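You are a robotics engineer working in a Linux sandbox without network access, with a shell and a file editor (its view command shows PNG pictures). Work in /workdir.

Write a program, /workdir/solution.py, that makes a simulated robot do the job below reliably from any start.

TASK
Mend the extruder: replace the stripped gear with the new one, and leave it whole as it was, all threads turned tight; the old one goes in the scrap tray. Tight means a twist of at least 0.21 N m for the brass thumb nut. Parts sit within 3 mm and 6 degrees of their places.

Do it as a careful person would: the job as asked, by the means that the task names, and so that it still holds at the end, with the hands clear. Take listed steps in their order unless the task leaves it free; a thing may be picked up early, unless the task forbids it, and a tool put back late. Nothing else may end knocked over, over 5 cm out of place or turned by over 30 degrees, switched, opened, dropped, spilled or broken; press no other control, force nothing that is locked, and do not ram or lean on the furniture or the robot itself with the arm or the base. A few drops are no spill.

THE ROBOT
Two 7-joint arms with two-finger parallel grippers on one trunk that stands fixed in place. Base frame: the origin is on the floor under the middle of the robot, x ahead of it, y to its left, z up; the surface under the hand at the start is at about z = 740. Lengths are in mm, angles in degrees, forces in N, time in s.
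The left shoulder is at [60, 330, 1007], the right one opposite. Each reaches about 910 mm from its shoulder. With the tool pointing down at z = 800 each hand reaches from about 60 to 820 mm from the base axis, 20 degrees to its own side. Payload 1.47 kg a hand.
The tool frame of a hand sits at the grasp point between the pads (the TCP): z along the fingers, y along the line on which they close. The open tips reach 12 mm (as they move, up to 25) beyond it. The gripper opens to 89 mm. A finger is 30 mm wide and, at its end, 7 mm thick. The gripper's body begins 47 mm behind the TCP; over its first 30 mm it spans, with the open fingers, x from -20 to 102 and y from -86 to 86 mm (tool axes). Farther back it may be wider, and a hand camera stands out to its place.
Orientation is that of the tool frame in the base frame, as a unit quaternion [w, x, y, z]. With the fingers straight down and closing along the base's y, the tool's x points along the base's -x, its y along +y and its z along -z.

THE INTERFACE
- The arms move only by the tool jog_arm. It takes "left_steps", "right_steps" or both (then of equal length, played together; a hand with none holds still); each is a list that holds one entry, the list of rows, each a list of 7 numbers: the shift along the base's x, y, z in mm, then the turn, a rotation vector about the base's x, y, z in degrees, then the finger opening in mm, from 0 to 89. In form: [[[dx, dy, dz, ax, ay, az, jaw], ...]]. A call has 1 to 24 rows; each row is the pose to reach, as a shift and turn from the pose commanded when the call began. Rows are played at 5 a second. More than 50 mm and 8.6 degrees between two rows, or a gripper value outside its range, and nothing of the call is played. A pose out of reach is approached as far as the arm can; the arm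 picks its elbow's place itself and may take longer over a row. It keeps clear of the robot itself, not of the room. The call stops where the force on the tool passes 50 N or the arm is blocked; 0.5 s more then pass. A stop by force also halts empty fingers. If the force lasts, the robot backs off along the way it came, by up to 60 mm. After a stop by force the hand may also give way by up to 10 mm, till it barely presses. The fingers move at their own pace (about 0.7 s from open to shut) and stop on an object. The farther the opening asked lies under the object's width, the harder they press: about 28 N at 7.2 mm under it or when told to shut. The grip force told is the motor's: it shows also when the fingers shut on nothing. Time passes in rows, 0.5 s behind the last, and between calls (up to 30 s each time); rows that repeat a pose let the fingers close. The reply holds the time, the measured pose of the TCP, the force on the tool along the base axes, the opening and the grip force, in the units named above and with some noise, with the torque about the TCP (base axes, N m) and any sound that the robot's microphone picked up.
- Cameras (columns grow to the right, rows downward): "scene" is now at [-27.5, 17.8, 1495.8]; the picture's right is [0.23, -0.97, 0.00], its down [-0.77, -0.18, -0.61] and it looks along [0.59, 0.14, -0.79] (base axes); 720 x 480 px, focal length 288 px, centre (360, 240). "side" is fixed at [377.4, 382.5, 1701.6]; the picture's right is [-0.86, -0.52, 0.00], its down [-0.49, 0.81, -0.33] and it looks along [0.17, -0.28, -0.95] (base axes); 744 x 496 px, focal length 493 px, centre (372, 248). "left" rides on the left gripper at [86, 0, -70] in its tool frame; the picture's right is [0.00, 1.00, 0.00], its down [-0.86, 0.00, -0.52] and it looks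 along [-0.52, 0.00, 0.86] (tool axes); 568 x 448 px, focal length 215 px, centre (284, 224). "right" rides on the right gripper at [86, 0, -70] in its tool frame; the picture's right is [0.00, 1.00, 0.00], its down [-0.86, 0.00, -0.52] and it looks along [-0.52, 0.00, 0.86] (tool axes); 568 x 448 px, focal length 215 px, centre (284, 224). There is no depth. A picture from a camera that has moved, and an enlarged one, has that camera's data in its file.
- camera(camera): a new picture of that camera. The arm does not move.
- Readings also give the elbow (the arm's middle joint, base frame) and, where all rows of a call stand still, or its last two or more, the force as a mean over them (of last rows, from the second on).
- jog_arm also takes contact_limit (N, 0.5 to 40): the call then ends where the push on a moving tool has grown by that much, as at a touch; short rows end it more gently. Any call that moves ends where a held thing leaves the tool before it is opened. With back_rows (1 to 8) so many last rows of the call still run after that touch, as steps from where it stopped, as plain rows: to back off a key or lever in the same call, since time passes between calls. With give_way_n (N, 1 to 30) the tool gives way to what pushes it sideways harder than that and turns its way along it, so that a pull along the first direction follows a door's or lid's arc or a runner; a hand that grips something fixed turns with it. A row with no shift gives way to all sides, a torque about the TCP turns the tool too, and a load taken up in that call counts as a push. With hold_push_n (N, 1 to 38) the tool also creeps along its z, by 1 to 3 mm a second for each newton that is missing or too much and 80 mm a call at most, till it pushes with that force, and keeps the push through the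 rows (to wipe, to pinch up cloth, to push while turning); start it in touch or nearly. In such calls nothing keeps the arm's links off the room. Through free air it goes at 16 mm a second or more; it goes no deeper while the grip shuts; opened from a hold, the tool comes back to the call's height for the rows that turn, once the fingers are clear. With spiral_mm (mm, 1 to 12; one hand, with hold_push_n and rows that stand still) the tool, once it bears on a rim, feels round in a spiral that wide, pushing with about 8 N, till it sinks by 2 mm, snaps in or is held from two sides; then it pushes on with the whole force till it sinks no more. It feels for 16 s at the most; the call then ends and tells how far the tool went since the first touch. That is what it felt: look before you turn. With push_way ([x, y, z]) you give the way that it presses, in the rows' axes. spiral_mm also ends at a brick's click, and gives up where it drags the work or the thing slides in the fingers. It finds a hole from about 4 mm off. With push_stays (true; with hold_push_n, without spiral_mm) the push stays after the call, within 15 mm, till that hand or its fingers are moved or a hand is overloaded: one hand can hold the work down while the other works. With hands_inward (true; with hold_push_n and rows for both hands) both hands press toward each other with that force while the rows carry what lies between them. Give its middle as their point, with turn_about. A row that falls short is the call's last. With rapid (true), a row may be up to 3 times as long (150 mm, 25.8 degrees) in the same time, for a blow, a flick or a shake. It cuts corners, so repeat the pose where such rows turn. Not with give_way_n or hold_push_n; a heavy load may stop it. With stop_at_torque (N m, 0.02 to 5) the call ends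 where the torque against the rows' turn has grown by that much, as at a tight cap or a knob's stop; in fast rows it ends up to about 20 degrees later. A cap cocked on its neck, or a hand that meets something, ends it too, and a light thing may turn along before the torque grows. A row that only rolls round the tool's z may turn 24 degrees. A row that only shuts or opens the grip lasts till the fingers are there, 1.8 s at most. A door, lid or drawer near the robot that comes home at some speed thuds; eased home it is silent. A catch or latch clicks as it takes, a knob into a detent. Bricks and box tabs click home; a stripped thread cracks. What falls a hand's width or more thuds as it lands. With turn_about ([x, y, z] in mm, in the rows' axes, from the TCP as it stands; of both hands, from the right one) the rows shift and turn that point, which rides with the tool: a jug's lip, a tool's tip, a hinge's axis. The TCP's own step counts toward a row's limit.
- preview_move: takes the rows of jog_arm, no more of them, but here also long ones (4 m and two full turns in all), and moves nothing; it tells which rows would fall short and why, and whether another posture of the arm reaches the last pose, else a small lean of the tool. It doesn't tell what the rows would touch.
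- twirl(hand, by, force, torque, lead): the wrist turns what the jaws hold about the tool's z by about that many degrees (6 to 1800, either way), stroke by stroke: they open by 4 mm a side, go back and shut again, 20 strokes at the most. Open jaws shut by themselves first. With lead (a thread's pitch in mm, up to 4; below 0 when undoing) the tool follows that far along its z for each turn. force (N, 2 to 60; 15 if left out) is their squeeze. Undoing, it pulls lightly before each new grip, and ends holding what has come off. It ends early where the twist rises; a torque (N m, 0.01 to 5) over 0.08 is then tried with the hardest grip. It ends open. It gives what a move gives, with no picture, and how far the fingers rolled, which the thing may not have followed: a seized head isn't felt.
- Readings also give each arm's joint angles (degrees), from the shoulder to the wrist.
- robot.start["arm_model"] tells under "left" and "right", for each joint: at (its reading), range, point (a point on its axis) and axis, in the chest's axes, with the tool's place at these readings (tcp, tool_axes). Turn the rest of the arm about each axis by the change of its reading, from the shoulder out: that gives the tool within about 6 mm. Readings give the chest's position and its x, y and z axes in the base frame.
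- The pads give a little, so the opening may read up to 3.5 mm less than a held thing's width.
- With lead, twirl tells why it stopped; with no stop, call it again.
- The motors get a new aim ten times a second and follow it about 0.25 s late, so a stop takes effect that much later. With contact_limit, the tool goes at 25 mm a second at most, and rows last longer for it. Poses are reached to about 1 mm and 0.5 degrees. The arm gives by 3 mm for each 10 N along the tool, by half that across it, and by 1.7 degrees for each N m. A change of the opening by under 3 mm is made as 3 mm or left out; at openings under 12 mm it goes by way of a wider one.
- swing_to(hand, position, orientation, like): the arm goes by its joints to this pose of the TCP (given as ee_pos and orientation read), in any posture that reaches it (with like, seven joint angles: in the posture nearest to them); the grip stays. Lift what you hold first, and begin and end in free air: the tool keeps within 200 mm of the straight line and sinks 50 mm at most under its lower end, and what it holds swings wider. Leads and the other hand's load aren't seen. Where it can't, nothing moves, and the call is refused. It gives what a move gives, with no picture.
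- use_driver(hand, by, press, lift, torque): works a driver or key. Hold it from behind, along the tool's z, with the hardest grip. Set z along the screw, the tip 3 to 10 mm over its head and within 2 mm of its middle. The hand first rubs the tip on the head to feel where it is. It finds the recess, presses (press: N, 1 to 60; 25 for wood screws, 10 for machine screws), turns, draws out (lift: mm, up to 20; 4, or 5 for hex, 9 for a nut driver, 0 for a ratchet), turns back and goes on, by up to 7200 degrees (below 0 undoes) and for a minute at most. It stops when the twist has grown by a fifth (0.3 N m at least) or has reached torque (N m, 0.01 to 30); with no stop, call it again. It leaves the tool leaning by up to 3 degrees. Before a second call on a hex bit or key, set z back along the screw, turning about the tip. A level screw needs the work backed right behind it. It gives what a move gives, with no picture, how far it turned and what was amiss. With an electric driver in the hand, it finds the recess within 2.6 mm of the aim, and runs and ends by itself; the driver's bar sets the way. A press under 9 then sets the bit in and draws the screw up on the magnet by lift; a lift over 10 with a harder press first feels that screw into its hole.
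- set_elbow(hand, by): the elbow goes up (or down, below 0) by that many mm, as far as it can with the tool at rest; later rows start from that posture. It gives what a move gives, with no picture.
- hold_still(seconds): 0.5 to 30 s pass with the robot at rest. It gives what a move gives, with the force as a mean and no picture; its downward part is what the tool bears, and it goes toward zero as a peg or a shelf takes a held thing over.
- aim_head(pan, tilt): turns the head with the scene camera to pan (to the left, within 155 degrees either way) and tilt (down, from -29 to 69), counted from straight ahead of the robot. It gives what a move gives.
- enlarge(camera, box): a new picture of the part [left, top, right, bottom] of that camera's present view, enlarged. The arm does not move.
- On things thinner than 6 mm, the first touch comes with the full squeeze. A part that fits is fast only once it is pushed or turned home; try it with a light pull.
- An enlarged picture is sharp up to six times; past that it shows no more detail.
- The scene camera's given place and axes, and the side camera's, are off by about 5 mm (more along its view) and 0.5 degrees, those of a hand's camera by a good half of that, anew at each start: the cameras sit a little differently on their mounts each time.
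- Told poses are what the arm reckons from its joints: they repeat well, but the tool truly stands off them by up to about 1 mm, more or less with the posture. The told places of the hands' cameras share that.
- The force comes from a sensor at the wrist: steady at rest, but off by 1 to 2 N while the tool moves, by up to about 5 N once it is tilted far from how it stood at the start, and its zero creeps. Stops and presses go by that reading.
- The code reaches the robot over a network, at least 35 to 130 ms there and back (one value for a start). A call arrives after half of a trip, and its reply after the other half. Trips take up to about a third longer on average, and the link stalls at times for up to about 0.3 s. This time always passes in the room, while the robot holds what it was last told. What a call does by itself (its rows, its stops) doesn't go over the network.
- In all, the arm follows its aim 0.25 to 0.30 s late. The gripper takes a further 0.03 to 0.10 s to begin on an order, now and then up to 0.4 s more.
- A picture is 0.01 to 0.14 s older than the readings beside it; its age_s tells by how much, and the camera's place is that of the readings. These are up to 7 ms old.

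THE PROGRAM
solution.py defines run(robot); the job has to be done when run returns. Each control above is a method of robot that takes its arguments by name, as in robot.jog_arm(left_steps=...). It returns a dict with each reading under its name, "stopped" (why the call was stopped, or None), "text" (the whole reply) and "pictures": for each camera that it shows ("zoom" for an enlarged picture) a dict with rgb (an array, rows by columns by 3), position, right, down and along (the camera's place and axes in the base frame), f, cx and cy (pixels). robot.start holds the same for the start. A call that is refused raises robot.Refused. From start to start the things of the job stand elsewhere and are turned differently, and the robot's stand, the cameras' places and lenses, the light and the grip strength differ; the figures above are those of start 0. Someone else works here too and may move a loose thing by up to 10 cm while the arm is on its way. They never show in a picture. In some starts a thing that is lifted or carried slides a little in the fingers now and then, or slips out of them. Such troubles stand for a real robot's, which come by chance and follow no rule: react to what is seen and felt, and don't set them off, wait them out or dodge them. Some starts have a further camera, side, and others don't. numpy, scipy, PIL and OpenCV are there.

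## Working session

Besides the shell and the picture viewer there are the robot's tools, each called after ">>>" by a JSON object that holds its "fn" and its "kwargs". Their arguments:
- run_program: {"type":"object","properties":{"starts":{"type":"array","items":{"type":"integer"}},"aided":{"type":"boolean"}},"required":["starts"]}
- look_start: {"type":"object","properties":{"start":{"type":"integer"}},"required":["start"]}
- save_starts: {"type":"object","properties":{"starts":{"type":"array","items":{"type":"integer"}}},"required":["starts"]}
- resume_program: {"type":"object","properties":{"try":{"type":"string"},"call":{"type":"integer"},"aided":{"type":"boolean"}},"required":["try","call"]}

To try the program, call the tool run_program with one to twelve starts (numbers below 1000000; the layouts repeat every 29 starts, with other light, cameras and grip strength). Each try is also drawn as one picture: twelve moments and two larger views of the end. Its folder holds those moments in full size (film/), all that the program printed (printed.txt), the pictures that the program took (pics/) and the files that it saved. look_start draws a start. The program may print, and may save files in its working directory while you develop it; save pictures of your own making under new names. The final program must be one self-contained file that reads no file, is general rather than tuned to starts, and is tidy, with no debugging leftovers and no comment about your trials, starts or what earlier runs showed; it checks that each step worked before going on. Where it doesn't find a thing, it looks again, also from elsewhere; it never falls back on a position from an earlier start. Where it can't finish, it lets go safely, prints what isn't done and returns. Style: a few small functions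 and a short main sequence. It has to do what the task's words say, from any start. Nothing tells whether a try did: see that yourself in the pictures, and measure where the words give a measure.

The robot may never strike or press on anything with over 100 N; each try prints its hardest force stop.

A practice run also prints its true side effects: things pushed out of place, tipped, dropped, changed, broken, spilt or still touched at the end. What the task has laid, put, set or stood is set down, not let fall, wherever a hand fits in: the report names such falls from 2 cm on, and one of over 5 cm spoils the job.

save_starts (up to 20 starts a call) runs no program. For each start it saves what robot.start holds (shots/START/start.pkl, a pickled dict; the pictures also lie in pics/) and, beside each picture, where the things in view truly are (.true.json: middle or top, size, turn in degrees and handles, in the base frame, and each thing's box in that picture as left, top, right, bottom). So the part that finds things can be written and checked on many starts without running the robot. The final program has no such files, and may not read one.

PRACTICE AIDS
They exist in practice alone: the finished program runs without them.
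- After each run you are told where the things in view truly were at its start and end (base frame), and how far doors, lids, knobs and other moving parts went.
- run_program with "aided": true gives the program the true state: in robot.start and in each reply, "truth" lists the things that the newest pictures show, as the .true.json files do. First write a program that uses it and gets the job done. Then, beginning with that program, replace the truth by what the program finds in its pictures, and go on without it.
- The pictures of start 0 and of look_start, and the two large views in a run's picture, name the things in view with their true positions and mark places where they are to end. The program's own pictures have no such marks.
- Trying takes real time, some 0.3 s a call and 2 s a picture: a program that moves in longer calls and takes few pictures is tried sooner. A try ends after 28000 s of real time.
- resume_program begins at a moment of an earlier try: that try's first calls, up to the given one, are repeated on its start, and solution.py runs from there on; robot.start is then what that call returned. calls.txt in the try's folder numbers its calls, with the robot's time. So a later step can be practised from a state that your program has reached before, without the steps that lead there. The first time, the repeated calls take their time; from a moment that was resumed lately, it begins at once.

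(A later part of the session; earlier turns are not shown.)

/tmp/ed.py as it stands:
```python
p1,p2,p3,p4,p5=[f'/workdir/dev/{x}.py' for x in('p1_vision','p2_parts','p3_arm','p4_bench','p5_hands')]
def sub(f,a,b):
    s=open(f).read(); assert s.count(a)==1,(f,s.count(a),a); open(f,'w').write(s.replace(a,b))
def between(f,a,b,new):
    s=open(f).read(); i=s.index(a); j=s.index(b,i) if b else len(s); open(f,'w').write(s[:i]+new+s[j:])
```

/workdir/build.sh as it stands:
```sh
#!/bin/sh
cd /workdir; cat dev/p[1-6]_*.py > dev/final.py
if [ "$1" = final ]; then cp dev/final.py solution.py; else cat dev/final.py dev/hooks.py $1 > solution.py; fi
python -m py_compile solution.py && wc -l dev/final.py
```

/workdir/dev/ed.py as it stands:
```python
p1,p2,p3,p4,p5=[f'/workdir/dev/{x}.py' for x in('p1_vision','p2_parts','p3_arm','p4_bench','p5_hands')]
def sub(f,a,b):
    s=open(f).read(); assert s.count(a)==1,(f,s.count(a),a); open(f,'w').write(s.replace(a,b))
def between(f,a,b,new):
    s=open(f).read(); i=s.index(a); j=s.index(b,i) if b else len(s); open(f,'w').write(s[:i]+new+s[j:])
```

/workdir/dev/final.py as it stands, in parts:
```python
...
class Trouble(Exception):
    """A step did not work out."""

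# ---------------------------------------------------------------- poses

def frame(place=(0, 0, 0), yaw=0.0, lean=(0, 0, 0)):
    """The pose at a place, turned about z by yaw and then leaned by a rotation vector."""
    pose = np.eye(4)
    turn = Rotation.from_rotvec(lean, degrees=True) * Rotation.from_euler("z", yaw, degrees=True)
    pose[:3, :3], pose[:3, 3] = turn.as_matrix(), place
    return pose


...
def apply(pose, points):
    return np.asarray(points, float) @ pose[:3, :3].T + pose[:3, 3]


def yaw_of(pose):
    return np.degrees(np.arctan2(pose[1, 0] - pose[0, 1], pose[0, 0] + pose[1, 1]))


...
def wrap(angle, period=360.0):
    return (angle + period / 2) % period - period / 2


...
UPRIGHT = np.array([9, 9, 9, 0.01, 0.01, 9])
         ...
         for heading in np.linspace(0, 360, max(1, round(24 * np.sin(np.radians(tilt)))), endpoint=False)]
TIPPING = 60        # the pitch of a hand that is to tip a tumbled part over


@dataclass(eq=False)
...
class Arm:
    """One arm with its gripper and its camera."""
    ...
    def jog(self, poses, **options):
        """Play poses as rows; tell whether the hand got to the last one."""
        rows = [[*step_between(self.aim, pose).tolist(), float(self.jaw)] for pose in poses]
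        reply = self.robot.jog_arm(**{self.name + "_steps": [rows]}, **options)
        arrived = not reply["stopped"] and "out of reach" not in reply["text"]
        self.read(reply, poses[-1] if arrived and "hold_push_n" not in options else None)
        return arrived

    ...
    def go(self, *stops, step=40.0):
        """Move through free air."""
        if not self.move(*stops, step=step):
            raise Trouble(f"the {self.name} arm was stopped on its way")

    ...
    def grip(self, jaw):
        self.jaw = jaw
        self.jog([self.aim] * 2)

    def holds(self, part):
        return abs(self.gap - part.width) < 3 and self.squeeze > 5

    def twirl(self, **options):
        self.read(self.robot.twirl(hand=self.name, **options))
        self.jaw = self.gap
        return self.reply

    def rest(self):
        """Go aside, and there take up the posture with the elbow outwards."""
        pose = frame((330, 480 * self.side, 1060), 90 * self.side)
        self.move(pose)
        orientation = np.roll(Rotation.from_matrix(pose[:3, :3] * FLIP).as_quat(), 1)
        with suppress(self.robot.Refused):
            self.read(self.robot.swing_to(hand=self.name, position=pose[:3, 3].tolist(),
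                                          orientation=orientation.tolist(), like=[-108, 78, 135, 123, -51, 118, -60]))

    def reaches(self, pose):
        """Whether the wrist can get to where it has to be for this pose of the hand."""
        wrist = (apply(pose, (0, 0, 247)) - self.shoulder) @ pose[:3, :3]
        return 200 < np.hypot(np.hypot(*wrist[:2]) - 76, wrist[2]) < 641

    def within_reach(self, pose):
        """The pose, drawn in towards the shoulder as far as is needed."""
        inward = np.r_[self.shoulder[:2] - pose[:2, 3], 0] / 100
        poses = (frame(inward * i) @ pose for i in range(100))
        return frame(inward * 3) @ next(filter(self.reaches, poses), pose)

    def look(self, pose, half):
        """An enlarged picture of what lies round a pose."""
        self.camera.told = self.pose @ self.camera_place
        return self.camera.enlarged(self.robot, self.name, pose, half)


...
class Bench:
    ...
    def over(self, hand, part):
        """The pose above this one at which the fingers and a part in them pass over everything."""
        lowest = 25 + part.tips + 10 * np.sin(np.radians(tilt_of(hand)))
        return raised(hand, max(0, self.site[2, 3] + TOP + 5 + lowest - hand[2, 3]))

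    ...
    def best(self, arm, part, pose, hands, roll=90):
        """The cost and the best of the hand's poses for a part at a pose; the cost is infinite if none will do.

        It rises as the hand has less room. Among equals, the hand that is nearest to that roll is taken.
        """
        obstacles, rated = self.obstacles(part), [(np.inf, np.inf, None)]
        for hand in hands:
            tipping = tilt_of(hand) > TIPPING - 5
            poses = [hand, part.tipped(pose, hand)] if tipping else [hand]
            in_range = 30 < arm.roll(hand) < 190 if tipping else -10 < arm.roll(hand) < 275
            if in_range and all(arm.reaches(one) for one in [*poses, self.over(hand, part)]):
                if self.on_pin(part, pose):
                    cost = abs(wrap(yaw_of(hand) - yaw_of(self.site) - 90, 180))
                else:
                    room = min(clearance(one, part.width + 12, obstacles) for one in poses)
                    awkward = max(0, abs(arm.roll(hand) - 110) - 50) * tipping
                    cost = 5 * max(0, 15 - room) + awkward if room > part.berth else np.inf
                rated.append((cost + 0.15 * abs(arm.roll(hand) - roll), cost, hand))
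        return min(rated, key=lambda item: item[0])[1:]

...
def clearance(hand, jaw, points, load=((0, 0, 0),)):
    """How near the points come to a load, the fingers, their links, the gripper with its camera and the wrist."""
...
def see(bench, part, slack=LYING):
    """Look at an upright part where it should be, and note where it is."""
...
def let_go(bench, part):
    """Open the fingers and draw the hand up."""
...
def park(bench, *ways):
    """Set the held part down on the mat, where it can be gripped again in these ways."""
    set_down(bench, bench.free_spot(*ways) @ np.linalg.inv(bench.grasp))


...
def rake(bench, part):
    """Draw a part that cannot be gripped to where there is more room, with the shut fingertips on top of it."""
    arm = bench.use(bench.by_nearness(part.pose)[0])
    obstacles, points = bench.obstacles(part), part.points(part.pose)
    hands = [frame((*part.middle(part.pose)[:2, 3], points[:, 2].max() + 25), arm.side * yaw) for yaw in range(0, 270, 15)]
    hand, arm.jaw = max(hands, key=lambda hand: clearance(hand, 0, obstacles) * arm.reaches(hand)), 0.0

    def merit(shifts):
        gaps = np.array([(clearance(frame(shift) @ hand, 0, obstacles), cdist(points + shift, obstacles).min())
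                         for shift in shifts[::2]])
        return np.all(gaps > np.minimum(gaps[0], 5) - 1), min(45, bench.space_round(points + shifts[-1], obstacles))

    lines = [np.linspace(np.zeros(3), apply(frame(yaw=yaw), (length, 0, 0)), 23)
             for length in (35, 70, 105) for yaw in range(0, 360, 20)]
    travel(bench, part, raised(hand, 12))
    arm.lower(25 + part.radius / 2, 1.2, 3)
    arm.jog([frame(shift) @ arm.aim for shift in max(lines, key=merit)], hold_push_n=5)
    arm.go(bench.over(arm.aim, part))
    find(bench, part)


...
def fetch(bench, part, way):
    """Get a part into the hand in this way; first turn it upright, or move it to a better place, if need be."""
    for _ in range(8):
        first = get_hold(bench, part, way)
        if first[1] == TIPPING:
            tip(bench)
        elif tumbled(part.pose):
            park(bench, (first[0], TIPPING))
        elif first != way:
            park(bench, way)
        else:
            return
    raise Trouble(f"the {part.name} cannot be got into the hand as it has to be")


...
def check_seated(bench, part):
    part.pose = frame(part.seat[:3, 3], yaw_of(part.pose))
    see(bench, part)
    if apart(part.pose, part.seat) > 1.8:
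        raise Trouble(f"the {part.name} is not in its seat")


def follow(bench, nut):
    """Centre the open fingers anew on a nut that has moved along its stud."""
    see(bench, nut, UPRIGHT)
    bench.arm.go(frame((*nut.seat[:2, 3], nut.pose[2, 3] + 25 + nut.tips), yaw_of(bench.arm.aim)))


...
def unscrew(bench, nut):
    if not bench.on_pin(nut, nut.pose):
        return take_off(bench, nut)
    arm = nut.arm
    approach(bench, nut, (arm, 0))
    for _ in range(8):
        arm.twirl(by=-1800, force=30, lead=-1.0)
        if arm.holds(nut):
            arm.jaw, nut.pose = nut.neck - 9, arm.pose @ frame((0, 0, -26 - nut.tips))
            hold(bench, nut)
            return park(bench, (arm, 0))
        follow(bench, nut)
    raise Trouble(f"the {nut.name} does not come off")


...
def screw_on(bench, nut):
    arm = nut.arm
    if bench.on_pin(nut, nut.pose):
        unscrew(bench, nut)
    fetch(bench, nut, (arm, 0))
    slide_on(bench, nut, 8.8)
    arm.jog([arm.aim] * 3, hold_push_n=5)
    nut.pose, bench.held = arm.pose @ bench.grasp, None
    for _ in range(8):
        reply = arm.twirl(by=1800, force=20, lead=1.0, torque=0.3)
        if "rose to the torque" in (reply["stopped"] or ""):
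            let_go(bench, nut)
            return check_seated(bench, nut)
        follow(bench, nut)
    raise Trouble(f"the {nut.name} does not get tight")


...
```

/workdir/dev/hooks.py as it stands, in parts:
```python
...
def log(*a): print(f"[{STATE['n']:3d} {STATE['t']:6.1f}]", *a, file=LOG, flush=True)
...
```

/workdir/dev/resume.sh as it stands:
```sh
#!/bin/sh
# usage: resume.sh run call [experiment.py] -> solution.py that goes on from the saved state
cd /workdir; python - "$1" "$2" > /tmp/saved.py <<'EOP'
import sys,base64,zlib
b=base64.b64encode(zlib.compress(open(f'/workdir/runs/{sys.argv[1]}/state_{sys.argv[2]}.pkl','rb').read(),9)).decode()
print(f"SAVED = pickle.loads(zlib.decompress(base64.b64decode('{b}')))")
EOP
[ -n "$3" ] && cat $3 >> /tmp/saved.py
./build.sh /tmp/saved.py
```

>>> {"fn": "resume_program", "kwargs": {"try": "030_start53", "call": 254, "aided": true}}

```text
start 53: the program ran to its end; ended at 1067 s after 39 calls; force stops 0; side effects: none; picture: runs/031_start53/film.png
truly, at the start (base frame, mm): new gear middle [515.0, 326.0, 753.0], turned -177.0 degrees; large drive gear middle [583.0, 59.0, 828.0], turned -90.0 degrees; gear bridge middle [583.0, 90.0, 844.0], turned -90.0 degrees; brass thumb nut middle [583.0, 163.0, 855.0], turned -90.0 degrees; brass thumb nut middle [583.0, 17.0, 855.0], turned -90.0 degrees; stripped gear middle [583.0, 96.0, 818.0], turned -90.0 degrees; scrap tray top [598.0, -72.0, 744.0], turned -100.0 degrees
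truly, at the end (base frame, mm): new gear middle [583.0, 95.0, 818.0], turned -180.0 degrees; large drive gear middle [583.0, 59.0, 828.0], turned -90.0 degrees; gear bridge middle [583.0, 89.0, 844.0], turned -90.0 degrees; brass thumb nut middle [583.0, 163.0, 855.0], turned 45.0 degrees; brass thumb nut middle [543.0, -175.0, 747.0], turned 79.0 degrees; stripped gear middle [598.0, -71.0, 757.0], turned -100.0 degrees; scrap tray top [598.0, -72.0, 744.0], turned -100.0 degrees; scrap tray middle [598.0, -72.0, 751.0], turned -100.0 degrees; extruder leaflet middle [869.0, 141.0, 873.0], turned -86.0 degrees
[]
[{'name': 'brass thumb nut', 'centre': [583.0, 163.0, 855.0], 'size': [28.0, 28.0, 15.0], 'yaw': 47.0, 'tilt': 0, 'foot_top_z': [848.0, 863.0]}]
27.4 20.4 [(0.0, 0.02), (-2.5, 0.23), (-5.6, 0.29), (-8.3, 0.16), (-11.4, 0.21), (-14.5, 0.17), (-17.7, 0.12), (-20.6, 0.09), (-23.7, 0.09), (-26.6, 0.06), (-29.8, -0.02)]
[46.0, 79.0]
27.4 20.2 [(0.0, 0.13), (-2.4, 0.2), (-5.7, 0.15), (-8.5, 0.17), (-11.8, 0.13), (-14.7, 0.09), (-17.6, 0.1), (-21.0, 0.02), (-23.7, 0.11), (-26.4, 0.15), (-29.3, 0.26)]
[45.0, 79.0]
steps done 0
```

```bash
cd /workdir; for r in runs/030_start*; do echo -n "$r: "; grep -o "gap 27\.[0-9] [0-9.]*" $r/log.txt | awk '{s+=$3;n++} END {print s/n}'; done; cat > dev/e12.py <<'EOF'
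def EXPERIMENT(bench):
    nut = bench.nuts[0]; arm = bench.arm = nut.arm
    nut.pose = nut.seat
    arm.jaw = arm.gap
    Y = lambda: [(t['yaw'], t['foot_top_z'][0]) for t in STATE['truth'] if 'nut' in t['name']][0]
    follow(bench, nut); print(Y())
    rep = arm.twirl(by=1800, force=20, lead=1.0, torque=0.06); print(rep['stopped'], arm.gap)
    follow(bench, nut); print(Y(), yaw_of(arm.pose))
    for rep in range(4):
        t0 = arm.torque[2]
        arm.grip(0)
        out = [(0, round(arm.torque[2] - t0, 2))]
        y0 = yaw_of(arm.pose)
        for i in range(8):
            arm.jog([arm.aim @ frame(yaw=-2)] * 2)
            see(bench, nut, UPRIGHT) if 0 else arm.look(nut.pose, 30)
            out.append((round(wrap(yaw_of(arm.pose) - y0), 1), round(arm.torque[2] - t0, 2), Y()[0]))
        print(arm.gap, arm.squeeze, [tuple(float(x) for x in o) for o in out])
        arm.grip(42); see(bench, nut, UPRIGHT)
        print(Y())
        arm.go(arm.aim @ frame(yaw=16))
EOF
dev/resume.sh 030_start53 235 dev/e12.py
```

```text
runs/030_start44: 22.7227
runs/030_start45: 24.5667
runs/030_start46: 23.08
runs/030_start47: 24.0645
runs/030_start48: 15.3444
runs/030_start49: 19.7857
runs/030_start50: 27.6933
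runs/030_start51: 19.8286
runs/030_start52: 27.7
runs/030_start53: 17.5412
runs/030_start54: 27.35
runs/030_start55: 25.8533
1069 dev/final.py
```

>>> {"fn": "resume_program", "kwargs": {"try": "030_start53", "call": 251, "aided": true}}

```text
start 53: the program ran to its end; ended at 1054 s after 86 calls; force stops 0; side effects: none; picture: runs/032_start53/film.png
truly, at the start (base frame, mm): new gear middle [515.0, 326.0, 753.0], turned -177.0 degrees; large drive gear middle [583.0, 59.0, 828.0], turned -90.0 degrees; gear bridge middle [583.0, 90.0, 844.0], turned -90.0 degrees; brass thumb nut middle [583.0, 163.0, 855.0], turned -90.0 degrees; brass thumb nut middle [583.0, 17.0, 855.0], turned -90.0 degrees; stripped gear middle [583.0, 96.0, 818.0], turned -90.0 degrees; scrap tray top [598.0, -72.0, 744.0], turned -100.0 degrees
truly, at the end (base frame, mm): new gear middle [583.0, 95.0, 818.0], turned -180.0 degrees; large drive gear middle [583.0, 59.0, 828.0], turned -90.0 degrees; gear bridge middle [583.0, 89.0, 844.0], turned -90.0 degrees; brass thumb nut middle [583.0, 163.0, 855.0], turned 47.0 degrees; brass thumb nut middle [543.0, -175.0, 747.0], turned 79.0 degrees; stripped gear middle [598.0, -71.0, 757.0], turned -100.0 degrees; scrap tray top [598.0, -72.0, 744.0], turned -100.0 degrees; scrap tray middle [598.0, -72.0, 751.0], turned -100.0 degrees; extruder leaflet middle [869.0, 141.0, 873.0], turned -86.0 degrees
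(-74.0, 849.0)
the twist at the wrist rose to the torque asked for 41.8
(60.0, 848.0) 165.40887970520936
27.4 19.5 [(0.0, -0.09), (-1.7, 0.09, 59.0), (-3.4, 0.16, 57.0), (-5.3, 0.17, 55.0), (-7.6, 0.19, 54.0), (-9.4, 0.18, 52.0), (-11.2, 0.24, 51.0), (-13.5, 0.26, 49.0), (-15.2, 0.23, 49.0)]
(49.0, 848.0)
27.4 19.8 [(0.0, -0.07), (-1.7, 0.11, 49.0), (-3.7, 0.09, 49.0), (-5.7, 0.07, 49.0), (-7.7, 0.0, 49.0), (-9.8, 0.09, 49.0), (-11.4, 0.15, 48.0), (-13.7, 0.22, 48.0), (-15.3, 0.25, 48.0)]
(48.0, 848.0)
27.4 19.8 [(0.0, -0.09), (-2.1, 0.12, 48.0), (-3.9, 0.09, 48.0), (-5.7, 0.06, 48.0), (-7.9, 0.04, 48.0), (-9.9, 0.02, 48.0), (-11.9, 0.13, 48.0), (-13.9, 0.19, 48.0), (-15.4, 0.22, 47.0)]
(47.0, 848.0)
27.4 20.0 [(0.0, -0.04), (-1.6, 0.12, 47.0), (-3.6, 0.09, 47.0), (-5.7, 0.07, 47.0), (-7.7, 0.07, 47.0), (-9.8, 0.01, 47.0), (-11.6, 0.13, 47.0), (-13.5, 0.19, 47.0), (-15.3, 0.24, 47.0)]
(47.0, 848.0)
steps done 0
```

```bash
cd /workdir; for r in runs/0[12]*_start* runs/030_start*; do [ -f $r/log.txt ] || continue; echo -n "$(basename $r | cut -d_ -f2): "; grep -o "gap [0-9.]* [0-9.]*" $r/log.txt | awk '$3>10 {print $3}' | sort -n | awk '{a[NR]=$1} END {print a[int(NR*0.6)]}'; done | sort -u -t: -k1,1 | tr '\n' ' '
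```

```text
start0: 27.3 start1: 27.7 start10: 26.3 start11: 27.8 start12: 24.9 start13: 26.9 start14: 23.5 start17: 21.4 start18: 23.3 start2: 27.3 start25: 24.1 start3: 24.2 start4: 27.2 start44: 24.6 start45: 24.2 start46: 22.4 start47: 27.5 start48: 25.0 start49: 25.2 start5: 27.9 start50: 24.8 start51: 23.5 start52: 22.7 start53: 18.8 start54: 24.3 start55: 24.7 start6: 24.1 start7: 23.4 start8: 27.6 start9: 28.0 
```

```bash
cd /workdir; grep -n "TROUBLE\|\] tip" runs/030_start47/log.txt | cut -c1-150; n=$(grep "\] tip" runs/030_start47/log.txt | head -1 | sed 's/^\[ *\([0-9]*\).*/\1/'); awk -v a=$((n-8)) -v b=$((n+5)) '{n=substr($0,2,index($0,".")); split(n,f," "); if ($0 ~ /^\[/ && f[1]+0>=a && f[1]+0<=b) print}' runs/030_start47/log.txt | sed "s/ \+/ /g" | cut -c1-520
```

```text
140:[122  666.0] TROUBLE set_down the right arm was stopped on its way
284:[234  910.4] TROUBLE approach the drive gear is not where it was
382:[306 1086.0] TROUBLE slide_on the left arm was stopped on its way
432:[348 1197.7] tip
451:[364 1246.4] tip
453:[365 1249.1] TROUBLE tip the left arm was stopped on its way
[340 1175.3] jog_arm left {} [479.3 39.8 907.9] F [-0.6 0.2 0.1] T [-0.03, -0.08, 0.01] gap 88.8 0.1 q [-34, 52, 89, 109, -54, 77, -64] []
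[342 1177.4] jog_arm left {} [572.5 1.4 908.8] F [-0.5 0.1 0.1] T [-0.03, -0.07, 0.0] gap 88.8 0.0 q [-13, 53, 71, 83, -50, 79, -30] []
[343 1177.4] recognise first thumb nut 2 at [587.5 125.5 748.3] ('[587.3 125.1 756.2] yaw 48.3 tilt 179.5', 'mid', array([587.3, 125.1, 748.7]), [0.7799999713897705, 0.7799999713897705])
[343 1177.4] TRUE [([587.0, 125.0, 747.0], 180), ([543.0, -265.0, 747.0], 0)]
[343 1177.4] approach first thumb nut left/60
[344 1187.4] jog_arm left {} [571.9 125. 907.2] F [-0.2 -0.7 -0.2] T [0.06, -0.02, 0.1] gap 39.9 0.1 q [-43, 15, 69, 136, -129, 35, 134] []
[345 1192.8] jog_arm left {'contact_limit': 6} [572.2 125.8 787.6] F [-0.5 -0.9 -0.3] T [0.07, -0.06, 0.13] gap 39.9 0.1 q [-29, 39, 55, 136, -146, 56, 138] []
[346 1194.1] jog_arm left {'contact_limit': 6} [572.2 125.5 777.7] F [-0.2 -0.9 -0.5] T [0.07, -0.07, 0.11] gap 39.9 0.1 q [-27, 41, 54, 135, -147, 57, 138] []
[347 1195.9] jog_arm left {'contact_limit': 5} [572.6 126.3 767.9] F [-0.5 -0.8 -0.3] T [0.07, -0.06, 0.12] gap 39.9 0.0 q [-26, 43, 52, 135, -148, 58, 138] []
[348 1197.7] jog_arm left {} [572.6 126.3 767.9] F [-0.5 -0.7 -0.4] T [0.08, -0.07, 0.12] gap 27.1 27.6 q [-26, 43, 52, 135, -148, 58, 138] []
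[348 1197.7] tip
[349 1201.1] jog_arm left {} [608.6 124.2 783. ] F [-1.2 -0.1 0. ] T [0.0, -0.19, 0.01] gap 27.1 27.2 q [-2, 74, 52, 44, -36, 103, 30] []
[350 1204.5] jog_arm left {'contact_limit': 3} [609. 124.2 769.3] F [-0.8 -0.2 0.7] T [0.0, -0.14, 0.01] gap 27.1 27.1 q [-2, 75, 52, 44, -36, 102, 30] ['stopped in row 14 (left hand): CONTACT']
[351 1205.7] jog_arm left {} [608.9 124.2 769.3] F [-1. 0.3 0.1] T [-0.04, -0.12, 0.04] gap 39.3 0.0 q [-2, 75, 52, 44, -36, 102, 30] []
[352 1207.9] jog_arm left {} [606.9 125.4 902.5] F [-0.9 0.3 0. ] T [-0.05, -0.11, 0.04] gap 39.3 0.0 q [10, 68, 35, 24, -20, 118, 24] []
[352 1207.9] find first thumb nut
[353 1213.4] jog_arm left {} [482.2 38.3 914.6] F [-0.6 0.2 0.4] T [-0.03, -0.08, 0.01] gap 88.8 0.1 q [-30, 33, 76, 110, -35, 65, -76] []
```

```bash
cd /workdir; awk -v a=355 -v b=385 '{n=substr($0,2,index($0,".")); split(n,f," "); if ($0 ~ /^\[/ && f[1]+0>=a && f[1]+0<=b) print}' runs/030_start47/log.txt | sed "s/ \+/ /g; s/ F \[.* gap/ gap/" | cut -c1-420
```

```text
[355 1215.5] jog_arm left {} [574.3 0.8 914.2] gap 88.8 0.0 q [-5, 42, 53, 83, -34, 72, -38] []
[356 1215.5] recognise first thumb nut 2 at [590. 124.4 754.3] None
[357 1223.7] jog_arm left {} [444.4 130.3 914.9] gap 88.8 0.0 q [-62, 39, 100, 127, -42, 67, -121] []
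[358 1223.7] recognise first thumb nut 3 at [590. 124.4 754.3] ('[596. 125.9 754.4] yaw -174.7 tilt 90.0', 'mid', array([588.5, 126.3, 754.4]), [0.75, 0.8199999928474426])
[358 1223.7] TRUE [([588.0, 126.0, 754.0], 90), ([543.0, -265.0, 747.0], 0)]
[358 1223.7] approach first thumb nut left/60
[359 1233.9] jog_arm left {} [549.7 127.8 907.7] gap 40.3 0.0 q [-98, -6, 118, 133, -111, 11, 97] []
[360 1235.7] jog_arm left {} [570.9 126.9 906.7] gap 40.3 0.0 q [-104, -10, 128, 132, -134, 20, 154] []
[361 1241.1] jog_arm left {'contact_limit': 6} [570.7 127.1 788.1] gap 40.3 0.0 q [-126, -27, 154, 130, -146, 33, 176] []
[362 1242.4] jog_arm left {'contact_limit': 6} [570.8 126.8 777.7] gap 40.3 0.0 q [-129, -28, 157, 130, -146, 34, 175] []
[363 1244.4] jog_arm left {'contact_limit': 5} [570.5 126.7 767.1] gap 40.3 0.0 q [-131, -29, 159, 130, -147, 36, 176] []
[364 1246.4] jog_arm left {} [570.7 126.9 767.1] gap 27.7 27.4 q [-131, -29, 159, 130, -147, 35, 176] []
[364 1246.4] tip
[365 1249.1] jog_arm left {} [589.3 126.3 789.5] gap 27.7 27.4 q [-143, -88, 89, 39, -91, -93, 176] ['left hand out of reach, approached as far as the arm can: row 9 (row 9: joint 6, 7 at its end (1 is at the shoulder); short by 2.0 mm and 5.0 degrees)']
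[365 1249.1] TROUBLE tip the left arm was stopped on its way
[365 1249.1] recover first thumb nut
[366 1251.0] jog_arm left {} [586.1 125.2 806.7] gap 27.7 27.1 q [-141, -86, 88, 42, -92, -95, 174] []
[367 1255.7] jog_arm left {'contact_limit': 4} [585.7 125.1 772.1] gap 27.7 27.5 q [-140, -89, 89, 44, -90, -92, 173] ['stopped in row 20 (left hand): CONTACT']
[368 1256.9] jog_arm left {} [585.7 125.1 772.1] gap 39.6 0.0 q [-140, -89, 89, 44, -90, -92, 173] []
[369 1258.1] jog_arm left {} [584.3 125.2 845.5] gap 39.6 0.1 q [-142, -81, 93, 41, -98, -96, 175] ['left hand out of reach, approached as far as the arm can: row 3 (row 3: joint 6, 7 at its end (1 is at the shoulder); short by 21.0 mm and 0.0 degrees)']
[370 1261.6] jog_arm left {} [ 330.1 480.3 1059.8] gap 39.6 0.0 q [-115, -17, 70, 106, -164, -80, 41] []
[371 1266.7] swing_to left {} [ 330. 480.3 1060.3] gap 39.6 0.0 q [-111, 79, 137, 126, -50, 118, -60] []
[371 1266.7] find first thumb nut
[372 1270.2] jog_arm left {} [475.5 38.6 910. ] gap 88.8 0.0 q [-33, 61, 94, 108, -61, 85, -60] []
[374 1272.3] jog_arm left {} [568. 1.7 909.9] gap 88.8 0.1 q [-15, 59, 79, 83, -57, 84, -27] []
[375 1272.3] recognise first thumb nut 2 at [583.4 125.4 750.3] ('[587.3 127.4 741.3] yaw -0.1 tilt 0.3', 'mid', array([587.2, 127.4, 748.8]), [0.9100000262260437, 0.9100000262260437])
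[375 1272.3] TRUE [([587.0, 127.0, 747.0], 0), ([543.0, -265.0, 747.0], 0)]
[375 1272.3] screw_on first thumb nut
[375 1272.3] fetch first thumb nut left/0
[375 1272.3] approach first thumb nut left/0
[376 1278.5] jog_arm left {} [587.1 127.7 897.5] gap 39.6 0.0 q [-35, 51, 77, 97, -51, 75, 22] []
[377 1278.5] see first thumb nut 0.95 [587.4 127.3 741.3] yaw -0.1 tilt 0.0 moved [ 0.1 -0.1 0. ] | true [587.0, 127.0] 740.0 yaw 73.0 tilt 0
[378 1284.1] jog_arm left {'contact_limit': 8} [587.4 127.2 787.3] gap 39.6 0.1 q [-32, 59, 68, 101, -60, 65, 26] []
[379 1284.1] see first thumb nut 0.94 [587.7 127.1 741.3] yaw -0.0 tilt 0.0 moved [ 0.3 -0.3 0. ] | true [587.0, 127.0] 740.0 yaw 73.0 tilt 0
[380 1285.5] jog_arm left {'contact_limit': 6} [587.8 127.4 780.9] gap 39.6 0.1 q [-31, 59, 67, 101, -61, 65, 26] []
[381 1287.5] jog_arm left {'contact_limit': 5} [587.9 126.6 770.7] gap 39.6 0.0 q [-31, 60, 66, 101, -62, 64, 27] []
[382 1289.3] jog_arm left {} [588. 126.6 770.8] gap 27.1 27.5 q [-31, 60, 66, 101, -62, 64, 27] []
[382 1289.3] slide_on first thumb nut
[383 1295.4] jog_arm left {} [583.5 31.3 899. ] gap 27.1 27.9 q [-19, 58, 78, 85, -57, 82, -19] []
[384 1296.8] jog_arm left {} [582.6 13.4 899.3] gap 27.1 27.8 q [-16, 60, 77, 82, -58, 84, -27] []
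[384 1296.8] check_grasp
[385 1296.8] see first thumb nut 0.87 [582.3 13.8 869.9] yaw -57.9 tilt 0.4 moved [-0.4 -0.1 0.1] | true [582.0, 14.0] 869.0 yaw 15.0 tilt 0
[385 1296.8] grasp first thumb nut [0.4 0.2] [ 0.3 0.1 -29.4] yaw -149.8 tilt 0.4
```

```bash
cd /tmp; cat > e.py <<'EOF'
from ed import *
sub(p3,'''    def reaches(self, pose):
        """Whether the wrist can get to where it has to be for this pose of the hand."""
        wrist = (apply(pose, (0, 0, 247)) - self.shoulder) @ pose[:3, :3]
        return 200 < np.hypot(np.hypot(*wrist[:2]) - 76, wrist[2]) < 641
''','''    def leeway(self, pose):
        """How far the wrist is inside the bounds of its reach at this pose of the hand."""
        wrist = (apply(pose, (0, 0, 247)) - self.shoulder) @ pose[:3, :3]
        span = np.hypot(np.hypot(*wrist[:2]) - 76, wrist[2])
        return min(span - 200, 641 - span)
''')
sub(p3,'''next(filter(self.reaches, poses), pose)''','''next((one for one in poses if self.leeway(one) > 0), pose)''')
sub(p3,'''    def rest(self):''','''    def twist(self):
        """Grip hard, roll on slowly and open again; give the greatest twist (N m) that was felt."""
        zero, jaw, felt = self.torque[2], self.jaw, [0.0]
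        self.grip(0.0)
        while len(felt) < 18 and felt[-1] < 0.28:
            self.jog([self.aim @ frame(yaw=-1.8)] * 2)
            felt.append(self.torque[2] - zero)
        self.grip(jaw)
        return max(felt)

    def rest(self):''')
sub(p4,'''            if in_range and all(arm.reaches(one) for one in [*poses, self.over(hand, part)]):
''','''            leeway = min(arm.leeway(one) for one in [*poses, self.over(hand, part)])
            if in_range and leeway > 0:
''')
sub(p4,'''                    room = min(clearance(one, part.width + 12, obstacles) for one in poses)
''','''                    room = min(leeway, *(clearance(one, part.width + 12, obstacles) for one in poses))
''')
sub(p5,'''clearance(hand, 0, obstacles) * arm.reaches(hand)), 0.0''','''min(clearance(hand, 0, obstacles), arm.leeway(hand))), 0.0''')
between(p5,'def follow(','\n\n# ------','''def follow(bench, nut, yaw):
    """Open the fingers and centre them anew, at that yaw, on a nut that has moved along its stud."""
    bench.arm.grip(nut.neck + 12)
    see(bench, nut, UPRIGHT)
    bench.arm.go(frame((*nut.seat[:2, 3], nut.pose[2, 3] + 25 + nut.tips), yaw))
''')
sub(p5,'''    for _ in range(8):
        arm.twirl(by=-1800, force=30, lead=-1.0)
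        if arm.holds(nut):''','''    yaw = yaw_of(arm.aim)
    for _ in range(8):
        reply = arm.twirl(by=-1800, force=30, lead=-1.0)
        if arm.holds(nut) and "come off" in (reply["stopped"] or ""):''')
sub(p5,'''            return park(bench, (arm, 0))
        follow(bench, nut)''','''            return park(bench, (arm, 0))
        follow(bench, nut, yaw)''')
between(p5,'''    nut.pose, bench.held = arm.pose @ bench.grasp, None
    for _ in range(8):''','''    raise Trouble(f"the {nut.name} does not get tight")''','''    nut.pose, bench.held, yaw = arm.pose @ bench.grasp, None, yaw_of(arm.aim)
    for _ in range(8):
        arm.twirl(by=1800, force=20, lead=1.0, torque=0.28)
        follow(bench, nut, yaw)
        if nut.pose[2, 3] < nut.seat[2, 3] + 1.2 and arm.twist() > TIGHT:
            let_go(bench, nut)
            return check_seated(bench, nut)
''')
sub(p2,'''TIPPING = 60        # the pitch of a hand that is to tip a tumbled part over
''','''TIPPING = 60        # the pitch of a hand that is to tip a tumbled part over
TIGHT = 0.235       # N m: the 0.21 that a thumb nut needs, and a margin for the sensor's noise
''')
EOF
python e.py; cd /workdir; grep -n "reaches" dev/p*.py dev/hooks.py dev/drops.py; grep -h "twirl" runs/030_start*/log.txt | grep "'by': -1800" | grep -o "gap [0-9.]*\|stopped.*" | sed 's/gap \([0-9]\).*/gap \1x/' | sort | uniq -c; grep -h "twirl" runs/0[12]*_start*/log.txt | grep "'by': -1800" | grep -o "gap 2.*" | sed 's/.*strokes: [0-9]*//' | sort | uniq -c
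cat >> dev/hooks.py <<'EOF'
_twist = Arm.twist
def _tw(self):
    n = STATE['n']; r = _twist(self); log('  twist', round(r, 2), 'in', STATE['n'] - n); print(f' tw {r:.2f}/{STATE["n"] - n - 2}', end=''); return r
Arm.twist = _tw
EOF
```

```text
dev/p5_hands.py:225:        raise Trouble(f"no hand reaches into the {tray.name}")
     25 gap 2x
     59 gap 4x
     25 stopped: it has come off its thread and is still held']
      2 stopped: it turns too hard, or the strokes slip, at about 0.39 N m']
      1 stopped: it turns too hard, or the strokes slip, at about 0.43 N m']
     66 ', 'stopped: it has come off its thread and is still held']
```

```bash
cd /tmp; cat > e.py <<'EOF'
from ed import *
sub(p5,'''        reply = arm.twirl(by=-1800, force=30, lead=-1.0)
        if arm.holds(nut) and "come off" in (reply["stopped"] or ""):''','''        arm.twirl(by=-1800, force=30, lead=-1.0)
        if arm.holds(nut):''')
sub(p3,'''        self.jaw = self.gap
        return self.reply
''','''        self.jaw = self.gap
''')
EOF
python e.py; cd /workdir; ./build.sh
```

```text
1083 dev/final.py
```

>>> {"fn": "run_program", "kwargs": {"starts": [52,53,63,69,75,76,83,66,58,59,60,61], "aided": true}}

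```text
start 52: the program ran to its end; ended at 1240 s after 337 calls; force stops 0; side effects: none; picture: runs/033_start52/film.png
truly, at the start (base frame, mm): new gear middle [646.0, 219.0, 753.0], turned -29.0 degrees; large drive gear middle [583.0, -41.0, 828.0], turned -90.0 degrees; gear bridge middle [583.0, -10.0, 844.0], turned -90.0 degrees; brass thumb nut middle [583.0, 63.0, 855.0], turned -90.0 degrees; brass thumb nut middle [583.0, -83.0, 855.0], turned -90.0 degrees; stripped gear middle [583.0, -4.0, 818.0], turned -90.0 degrees; scrap tray top [638.0, -235.0, 744.0], turned -90.0 degrees; scrap tray middle [638.0, -235.0, 751.0], turned -90.0 degrees
truly, at the end (base frame, mm): new gear middle [583.0, -4.0, 818.0], turned -30.0 degrees; large drive gear middle [583.0, -41.0, 828.0], turned -105.0 degrees; gear bridge middle [584.0, -10.0, 844.0], turned -90.0 degrees; brass thumb nut middle [583.0, 63.0, 855.0], turned 138.0 degrees; brass thumb nut middle [583.0, -83.0, 855.0], turned -10.0 degrees; stripped gear middle [639.0, -232.0, 757.0], turned -30.0 degrees; scrap tray top [638.0, -235.0, 744.0], turned -90.0 degrees
 tw 0.02/17 tw 0.30/1 tw 0.34/1The extruder is mended.
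steps done 12

start 53: the program ran to its end; ended at 1449 s after 402 calls; force stops 0; side effects: none; picture: runs/033_start53/film.png
truly, at the start (base frame, mm): new gear middle [515.0, 326.0, 753.0], turned -177.0 degrees; large drive gear middle [583.0, 59.0, 828.0], turned -90.0 degrees; gear bridge middle [583.0, 90.0, 844.0], turned -90.0 degrees; brass thumb nut middle [583.0, 163.0, 855.0], turned -90.0 degrees; brass thumb nut middle [583.0, 17.0, 855.0], turned -90.0 degrees; stripped gear middle [583.0, 96.0, 818.0], turned -90.0 degrees; scrap tray top [598.0, -72.0, 744.0], turned -100.0 degrees
truly, at the end (base frame, mm): new gear middle [583.0, 96.0, 818.0], turned 180.0 degrees; large drive gear middle [583.0, 59.0, 828.0], turned -90.0 degrees; gear bridge middle [583.0, 89.0, 844.0], turned -90.0 degrees; brass thumb nut middle [583.0, 163.0, 855.0], turned 167.0 degrees; brass thumb nut middle [583.0, 17.0, 855.0], turned -56.0 degrees; stripped gear middle [599.0, -71.0, 757.0], turned -70.0 degrees; scrap tray top [598.0, -72.0, 744.0], turned -100.0 degrees
 tw 0.02/17 tw 0.26/17 tw 0.03/17 tw 0.23/17 tw 0.24/17The extruder is mended.
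steps done 12

start 63: the program ran to its end; ended at 1358 s after 373 calls; force stops 0; side effects: none; picture: runs/033_start63/film.png
truly, at the start (base frame, mm): new gear middle [633.0, 104.0, 753.0], turned -78.0 degrees; large drive gear middle [683.0, -91.0, 828.0], turned -90.0 degrees; gear bridge middle [683.0, -60.0, 844.0], turned -90.0 degrees; brass thumb nut middle [683.0, 13.0, 855.0], turned -90.0 degrees; brass thumb nut middle [683.0, -133.0, 855.0], turned -90.0 degrees; stripped gear middle [683.0, -54.0, 818.0], turned -90.0 degrees; scrap tray top [738.0, -285.0, 744.0], turned -90.0 degrees
truly, at the end (base frame, mm): new gear middle [683.0, -55.0, 818.0], turned -91.0 degrees; large drive gear middle [683.0, -91.0, 828.0], turned -90.0 degrees; gear bridge middle [684.0, -61.0, 844.0], turned -90.0 degrees; brass thumb nut middle [683.0, 13.0, 855.0], turned 59.0 degrees; brass thumb nut middle [683.0, -133.0, 855.0], turned -71.0 degrees; stripped gear middle [738.0, -283.0, 757.0], turned -30.0 degrees; scrap tray top [738.0, -285.0, 744.0], turned -90.0 degrees
187 approach the new gear is not where it was  at [-60. 219.  13.] 0
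 tw 0.04/17 tw 0.30/12 tw 0.29/1The extruder is mended.
steps done 12

start 69: the program ran to its end; ended at 1392 s after 395 calls; force stops 0; side effects: none; picture: runs/033_start69/film.png
truly, at the start (base frame, mm): new gear middle [806.0, -3.0, 753.0], turned 102.0 degrees; large drive gear middle [683.0, 59.0, 828.0], turned -90.0 degrees; gear bridge middle [683.0, 90.0, 844.0], turned -90.0 degrees; brass thumb nut middle [683.0, 163.0, 855.0], turned -90.0 degrees; brass thumb nut middle [683.0, 17.0, 855.0], turned -90.0 degrees; stripped gear middle [683.0, 96.0, 818.0], turned -90.0 degrees; scrap tray top [738.0, -135.0, 744.0], turned -90.0 degrees
truly, at the end (base frame, mm): new gear middle [683.0, 96.0, 818.0], turned 90.0 degrees; large drive gear middle [683.0, 59.0, 828.0], turned -90.0 degrees; gear bridge middle [684.0, 90.0, 844.0], turned -90.0 degrees; brass thumb nut middle [683.0, 163.0, 855.0], turned 75.0 degrees; brass thumb nut middle [683.0, 17.0, 855.0], turned -84.0 degrees; stripped gear middle [738.0, -135.0, 757.0], turned -150.0 degrees; scrap tray top [738.0, -135.0, 744.0], turned -90.0 degrees
 tw 0.27/17 tw 0.05/17 tw 0.25/17The extruder is mended.
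steps done 12

start 75: the program ran to its end; ended at 1312 s after 360 calls; force stops 0; side effects: none; picture: runs/033_start75/film.png
truly, at the start (base frame, mm): new gear middle [768.0, 98.0, 753.0], turned -156.0 degrees; large drive gear middle [633.0, -41.0, 828.0], turned -90.0 degrees; gear bridge middle [633.0, -10.0, 844.0], turned -90.0 degrees; brass thumb nut middle [633.0, 63.0, 855.0], turned -90.0 degrees; brass thumb nut middle [633.0, -83.0, 855.0], turned -90.0 degrees; stripped gear middle [633.0, -4.0, 818.0], turned -90.0 degrees; scrap tray top [688.0, -235.0, 744.0], turned -90.0 degrees; scrap tray middle [688.0, -235.0, 751.0], turned -90.0 degrees
truly, at the end (base frame, mm): new gear middle [633.0, -4.0, 818.0], turned -150.0 degrees; large drive gear middle [633.0, -41.0, 828.0], turned -90.0 degrees; gear bridge middle [633.0, -10.0, 844.0], turned -90.0 degrees; brass thumb nut middle [633.0, 63.0, 855.0], turned 114.0 degrees; brass thumb nut middle [633.0, -83.0, 855.0], turned -28.0 degrees; stripped gear middle [689.0, -232.0, 757.0], turned -30.0 degrees; scrap tray top [688.0, -235.0, 744.0], turned -90.0 degrees
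 tw 0.04/17 tw 0.30/15 tw 0.31/10The extruder is mended.
steps done 12

start 76: the program ran to its end; ended at 1341 s after 385 calls; force stops 0; side effects: none; picture: runs/033_start76/film.png
truly, at the start (base frame, mm): new gear middle [700.0, 31.0, 753.0], turned -175.0 degrees; large drive gear middle [583.0, -91.0, 828.0], turned -90.0 degrees; gear bridge middle [583.0, -60.0, 844.0], turned -90.0 degrees; brass thumb nut middle [583.0, 13.0, 855.0], turned -90.0 degrees; brass thumb nut middle [583.0, -133.0, 855.0], turned -90.0 degrees; stripped gear middle [583.0, -54.0, 818.0], turned -90.0 degrees; scrap tray top [638.0, -285.0, 744.0], turned -90.0 degrees; scrap tray middle [638.0, -285.0, 751.0], turned -90.0 degrees
truly, at the end (base frame, mm): new gear middle [583.0, -54.0, 818.0], turned 180.0 degrees; large drive gear middle [583.0, -91.0, 828.0], turned -105.0 degrees; gear bridge middle [583.0, -60.0, 844.0], turned -90.0 degrees; brass thumb nut middle [583.0, 13.0, 855.0], turned -93.0 degrees; brass thumb nut middle [583.0, -133.0, 855.0], turned -177.0 degrees; stripped gear middle [638.0, -285.0, 757.0], turned -30.0 degrees; scrap tray top [638.0, -285.0, 744.0], turned -90.0 degrees
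263 approach the first thumb nut is not where it was  at [-45. 241.   7.] 0
 tw 0.03/17 tw 0.34/14 tw 0.31/10The extruder is mended.
steps done 12

start 83: the program ran to its end; ended at 1294 s after 349 calls; force stops 0; side effects: none; picture: runs/033_start83/film.png
truly, at the start (base frame, mm): new gear middle [753.0, -78.0, 753.0], turned 161.0 degrees; large drive gear middle [633.0, -41.0, 828.0], turned -90.0 degrees; gear bridge middle [633.0, -10.0, 844.0], turned -90.0 degrees; brass thumb nut middle [633.0, 63.0, 855.0], turned -90.0 degrees; brass thumb nut middle [633.0, -83.0, 855.0], turned -90.0 degrees; stripped gear middle [633.0, -4.0, 818.0], turned -90.0 degrees; scrap tray top [688.0, -235.0, 744.0], turned -90.0 degrees
truly, at the end (base frame, mm): new gear middle [633.0, -4.0, 818.0], turned 150.0 degrees; large drive gear middle [633.0, -40.0, 828.0], turned -90.0 degrees; gear bridge middle [633.0, -10.0, 844.0], turned -90.0 degrees; brass thumb nut middle [633.0, 63.0, 855.0], turned 46.0 degrees; brass thumb nut middle [633.0, -83.0, 855.0], turned -42.0 degrees; stripped gear middle [688.0, -231.0, 757.0], turned -30.0 degrees; scrap tray top [688.0, -235.0, 744.0], turned -90.0 degrees
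 tw 0.04/17 tw 0.30/2 tw 0.26/17The extruder is mended.
steps done 12

start 66: the program ran to its end; ended at 1421 s after 391 calls; force stops 0; side effects: none; picture: runs/033_start66/film.png
truly, at the start (base frame, mm): new gear middle [715.0, 63.0, 753.0], turned 59.0 degrees; large drive gear middle [583.0, -41.0, 828.0], turned -90.0 degrees; gear bridge middle [583.0, -10.0, 844.0], turned -90.0 degrees; brass thumb nut middle [583.0, 63.0, 855.0], turned -90.0 degrees; brass thumb nut middle [583.0, -83.0, 855.0], turned -90.0 degrees; stripped gear middle [583.0, -4.0, 818.0], turned -90.0 degrees; scrap tray top [638.0, -235.0, 744.0], turned -90.0 degrees; scrap tray middle [638.0, -235.0, 751.0], turned -90.0 degrees
truly, at the end (base frame, mm): new gear middle [583.0, -4.0, 818.0], turned 60.0 degrees; large drive gear middle [583.0, -41.0, 828.0], turned -90.0 degrees; gear bridge middle [583.0, -10.0, 844.0], turned -90.0 degrees; brass thumb nut middle [583.0, 63.0, 855.0], turned 134.0 degrees; brass thumb nut middle [583.0, -83.0, 855.0], turned -26.0 degrees; stripped gear middle [638.0, -233.0, 757.0], turned -30.0 degrees; scrap tray top [638.0, -235.0, 744.0], turned -90.0 degrees
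203 approach the new gear is not where it was  at [-155.  237.   13.] 0
 tw 0.03/17 tw 0.27/17 tw 0.32/9The extruder is mended.
steps done 12

start 58: the program ran to its end; ended at 1274 s after 356 calls; force stops 0; side effects: none; picture: runs/033_start58/film.png
truly, at the start (base frame, mm): new gear middle [527.0, 336.0, 753.0], turned -160.0 degrees; large drive gear middle [533.0, 59.0, 828.0], turned -90.0 degrees; gear bridge middle [533.0, 90.0, 844.0], turned -90.0 degrees; brass thumb nut middle [533.0, 163.0, 855.0], turned -90.0 degrees; brass thumb nut middle [533.0, 17.0, 855.0], turned -90.0 degrees; stripped gear middle [533.0, 96.0, 818.0], turned -90.0 degrees; scrap tray top [588.0, -135.0, 744.0], turned -90.0 degrees; scrap tray middle [588.0, -135.0, 751.0], turned -90.0 degrees
truly, at the end (base frame, mm): new gear middle [533.0, 96.0, 818.0], turned -150.0 degrees; large drive gear middle [533.0, 59.0, 828.0], turned -90.0 degrees; gear bridge middle [533.0, 89.0, 844.0], turned -90.0 degrees; brass thumb nut middle [533.0, 163.0, 855.0], turned 28.0 degrees; brass thumb nut middle [533.0, 17.0, 855.0], turned 17.0 degrees; stripped gear middle [589.0, -135.0, 757.0], turned -30.0 degrees; scrap tray top [588.0, -135.0, 744.0], turned -90.0 degrees
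 tw 0.04/17 tw 0.31/13 tw 0.02/17 tw 0.28/2The extruder is mended.
steps done 12

start 59: the program ran to its end; ended at 1516 s after 404 calls; force stops 0; side effects: none; picture: runs/033_start59/film.png
truly, at the start (base frame, mm): new gear middle [443.0, 126.0, 753.0], turned 79.0 degrees; large drive gear middle [583.0, 59.0, 828.0], turned -90.0 degrees; gear bridge middle [583.0, 90.0, 844.0], turned -90.0 degrees; brass thumb nut middle [583.0, 163.0, 855.0], turned -90.0 degrees; brass thumb nut middle [583.0, 17.0, 855.0], turned -90.0 degrees; stripped gear middle [583.0, 96.0, 818.0], turned -90.0 degrees; scrap tray top [638.0, -135.0, 744.0], turned -90.0 degrees; scrap tray middle [638.0, -135.0, 751.0], turned -90.0 degrees
truly, at the end (base frame, mm): new gear middle [583.0, 96.0, 818.0], turned 90.0 degrees; large drive gear middle [583.0, 59.0, 828.0], turned -90.0 degrees; gear bridge middle [583.0, 89.0, 844.0], turned -90.0 degrees; brass thumb nut middle [583.0, 163.0, 855.0], turned -60.0 degrees; brass thumb nut middle [583.0, 17.0, 855.0], turned -160.0 degrees; stripped gear middle [638.0, -135.0, 757.0], turned -150.0 degrees; scrap tray top [638.0, -135.0, 744.0], turned -90.0 degrees
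245 slide_on the left arm was stopped on its way  at [-92. -65.   3.] 0
  rake  at [-127. -126.    4.] 0
 tw 0.04/17 tw 0.30/12 tw 0.03/17 tw 0.30/3The extruder is mended.
steps done 12

start 60: the program ran to its end; ended at 1630 s after 370 calls; force stops 0; side effects: none; picture: runs/033_start60/film.png
truly, at the start (base frame, mm): new gear middle [574.0, 180.0, 753.0], turned 58.0 degrees; large drive gear middle [533.0, -90.0, 828.0], turned -90.0 degrees; gear bridge middle [533.0, -60.0, 844.0], turned -90.0 degrees; brass thumb nut middle [533.0, 13.0, 855.0], turned -90.0 degrees; brass thumb nut middle [533.0, -133.0, 855.0], turned -90.0 degrees; stripped gear middle [533.0, -54.0, 818.0], turned -90.0 degrees; scrap tray top [653.0, -20.0, 744.0], turned 54.0 degrees; scrap tray middle [653.0, -20.0, 751.0], turned 54.0 degrees
truly, at the end (base frame, mm): new gear middle [534.0, -54.0, 818.0], turned 60.0 degrees; large drive gear middle [533.0, -90.0, 828.0], turned -89.0 degrees; gear bridge middle [533.0, -60.0, 844.0], turned -90.0 degrees; brass thumb nut middle [533.0, 13.0, 855.0], turned 90.0 degrees; brass thumb nut middle [533.0, -133.0, 855.0], turned 111.0 degrees; stripped gear middle [654.0, -20.0, 757.0], turned -96.0 degrees; scrap tray top [653.0, -20.0, 744.0], turned 54.0 degrees
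 tw 0.04/17 tw 0.30/12 tw 0.29/1The extruder is mended.
steps done 12

start 61: the program ran to its end; ended at 1354 s after 354 calls; force stops 0; side effects: none; picture: runs/033_start61/film.png
truly, at the start (base frame, mm): new gear middle [469.0, 119.0, 753.0], turned -159.0 degrees; large drive gear middle [583.0, 10.0, 828.0], turned -90.0 degrees; gear bridge middle [583.0, 40.0, 844.0], turned -90.0 degrees; brass thumb nut middle [583.0, 113.0, 855.0], turned -90.0 degrees; brass thumb nut middle [583.0, -33.0, 855.0], turned -90.0 degrees; stripped gear middle [583.0, 46.0, 818.0], turned -90.0 degrees; scrap tray top [638.0, -185.0, 744.0], turned -90.0 degrees
truly, at the end (base frame, mm): new gear middle [583.0, 46.0, 818.0], turned -150.0 degrees; large drive gear middle [583.0, 9.0, 828.0], turned -90.0 degrees; gear bridge middle [583.0, 40.0, 844.0], turned -90.0 degrees; brass thumb nut middle [583.0, 113.0, 855.0], turned -74.0 degrees; brass thumb nut middle [583.0, -33.0, 855.0], turned 167.0 degrees; stripped gear middle [638.0, -185.0, 757.0], turned -30.0 degrees; scrap tray top [638.0, -185.0, 744.0], turned -90.0 degrees
225 approach the bushing is not where it was  at [-149.   42.    4.] 0
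 tw 0.03/17 tw 0.28/2 tw 0.32/1The extruder is mended.
steps done 12
```

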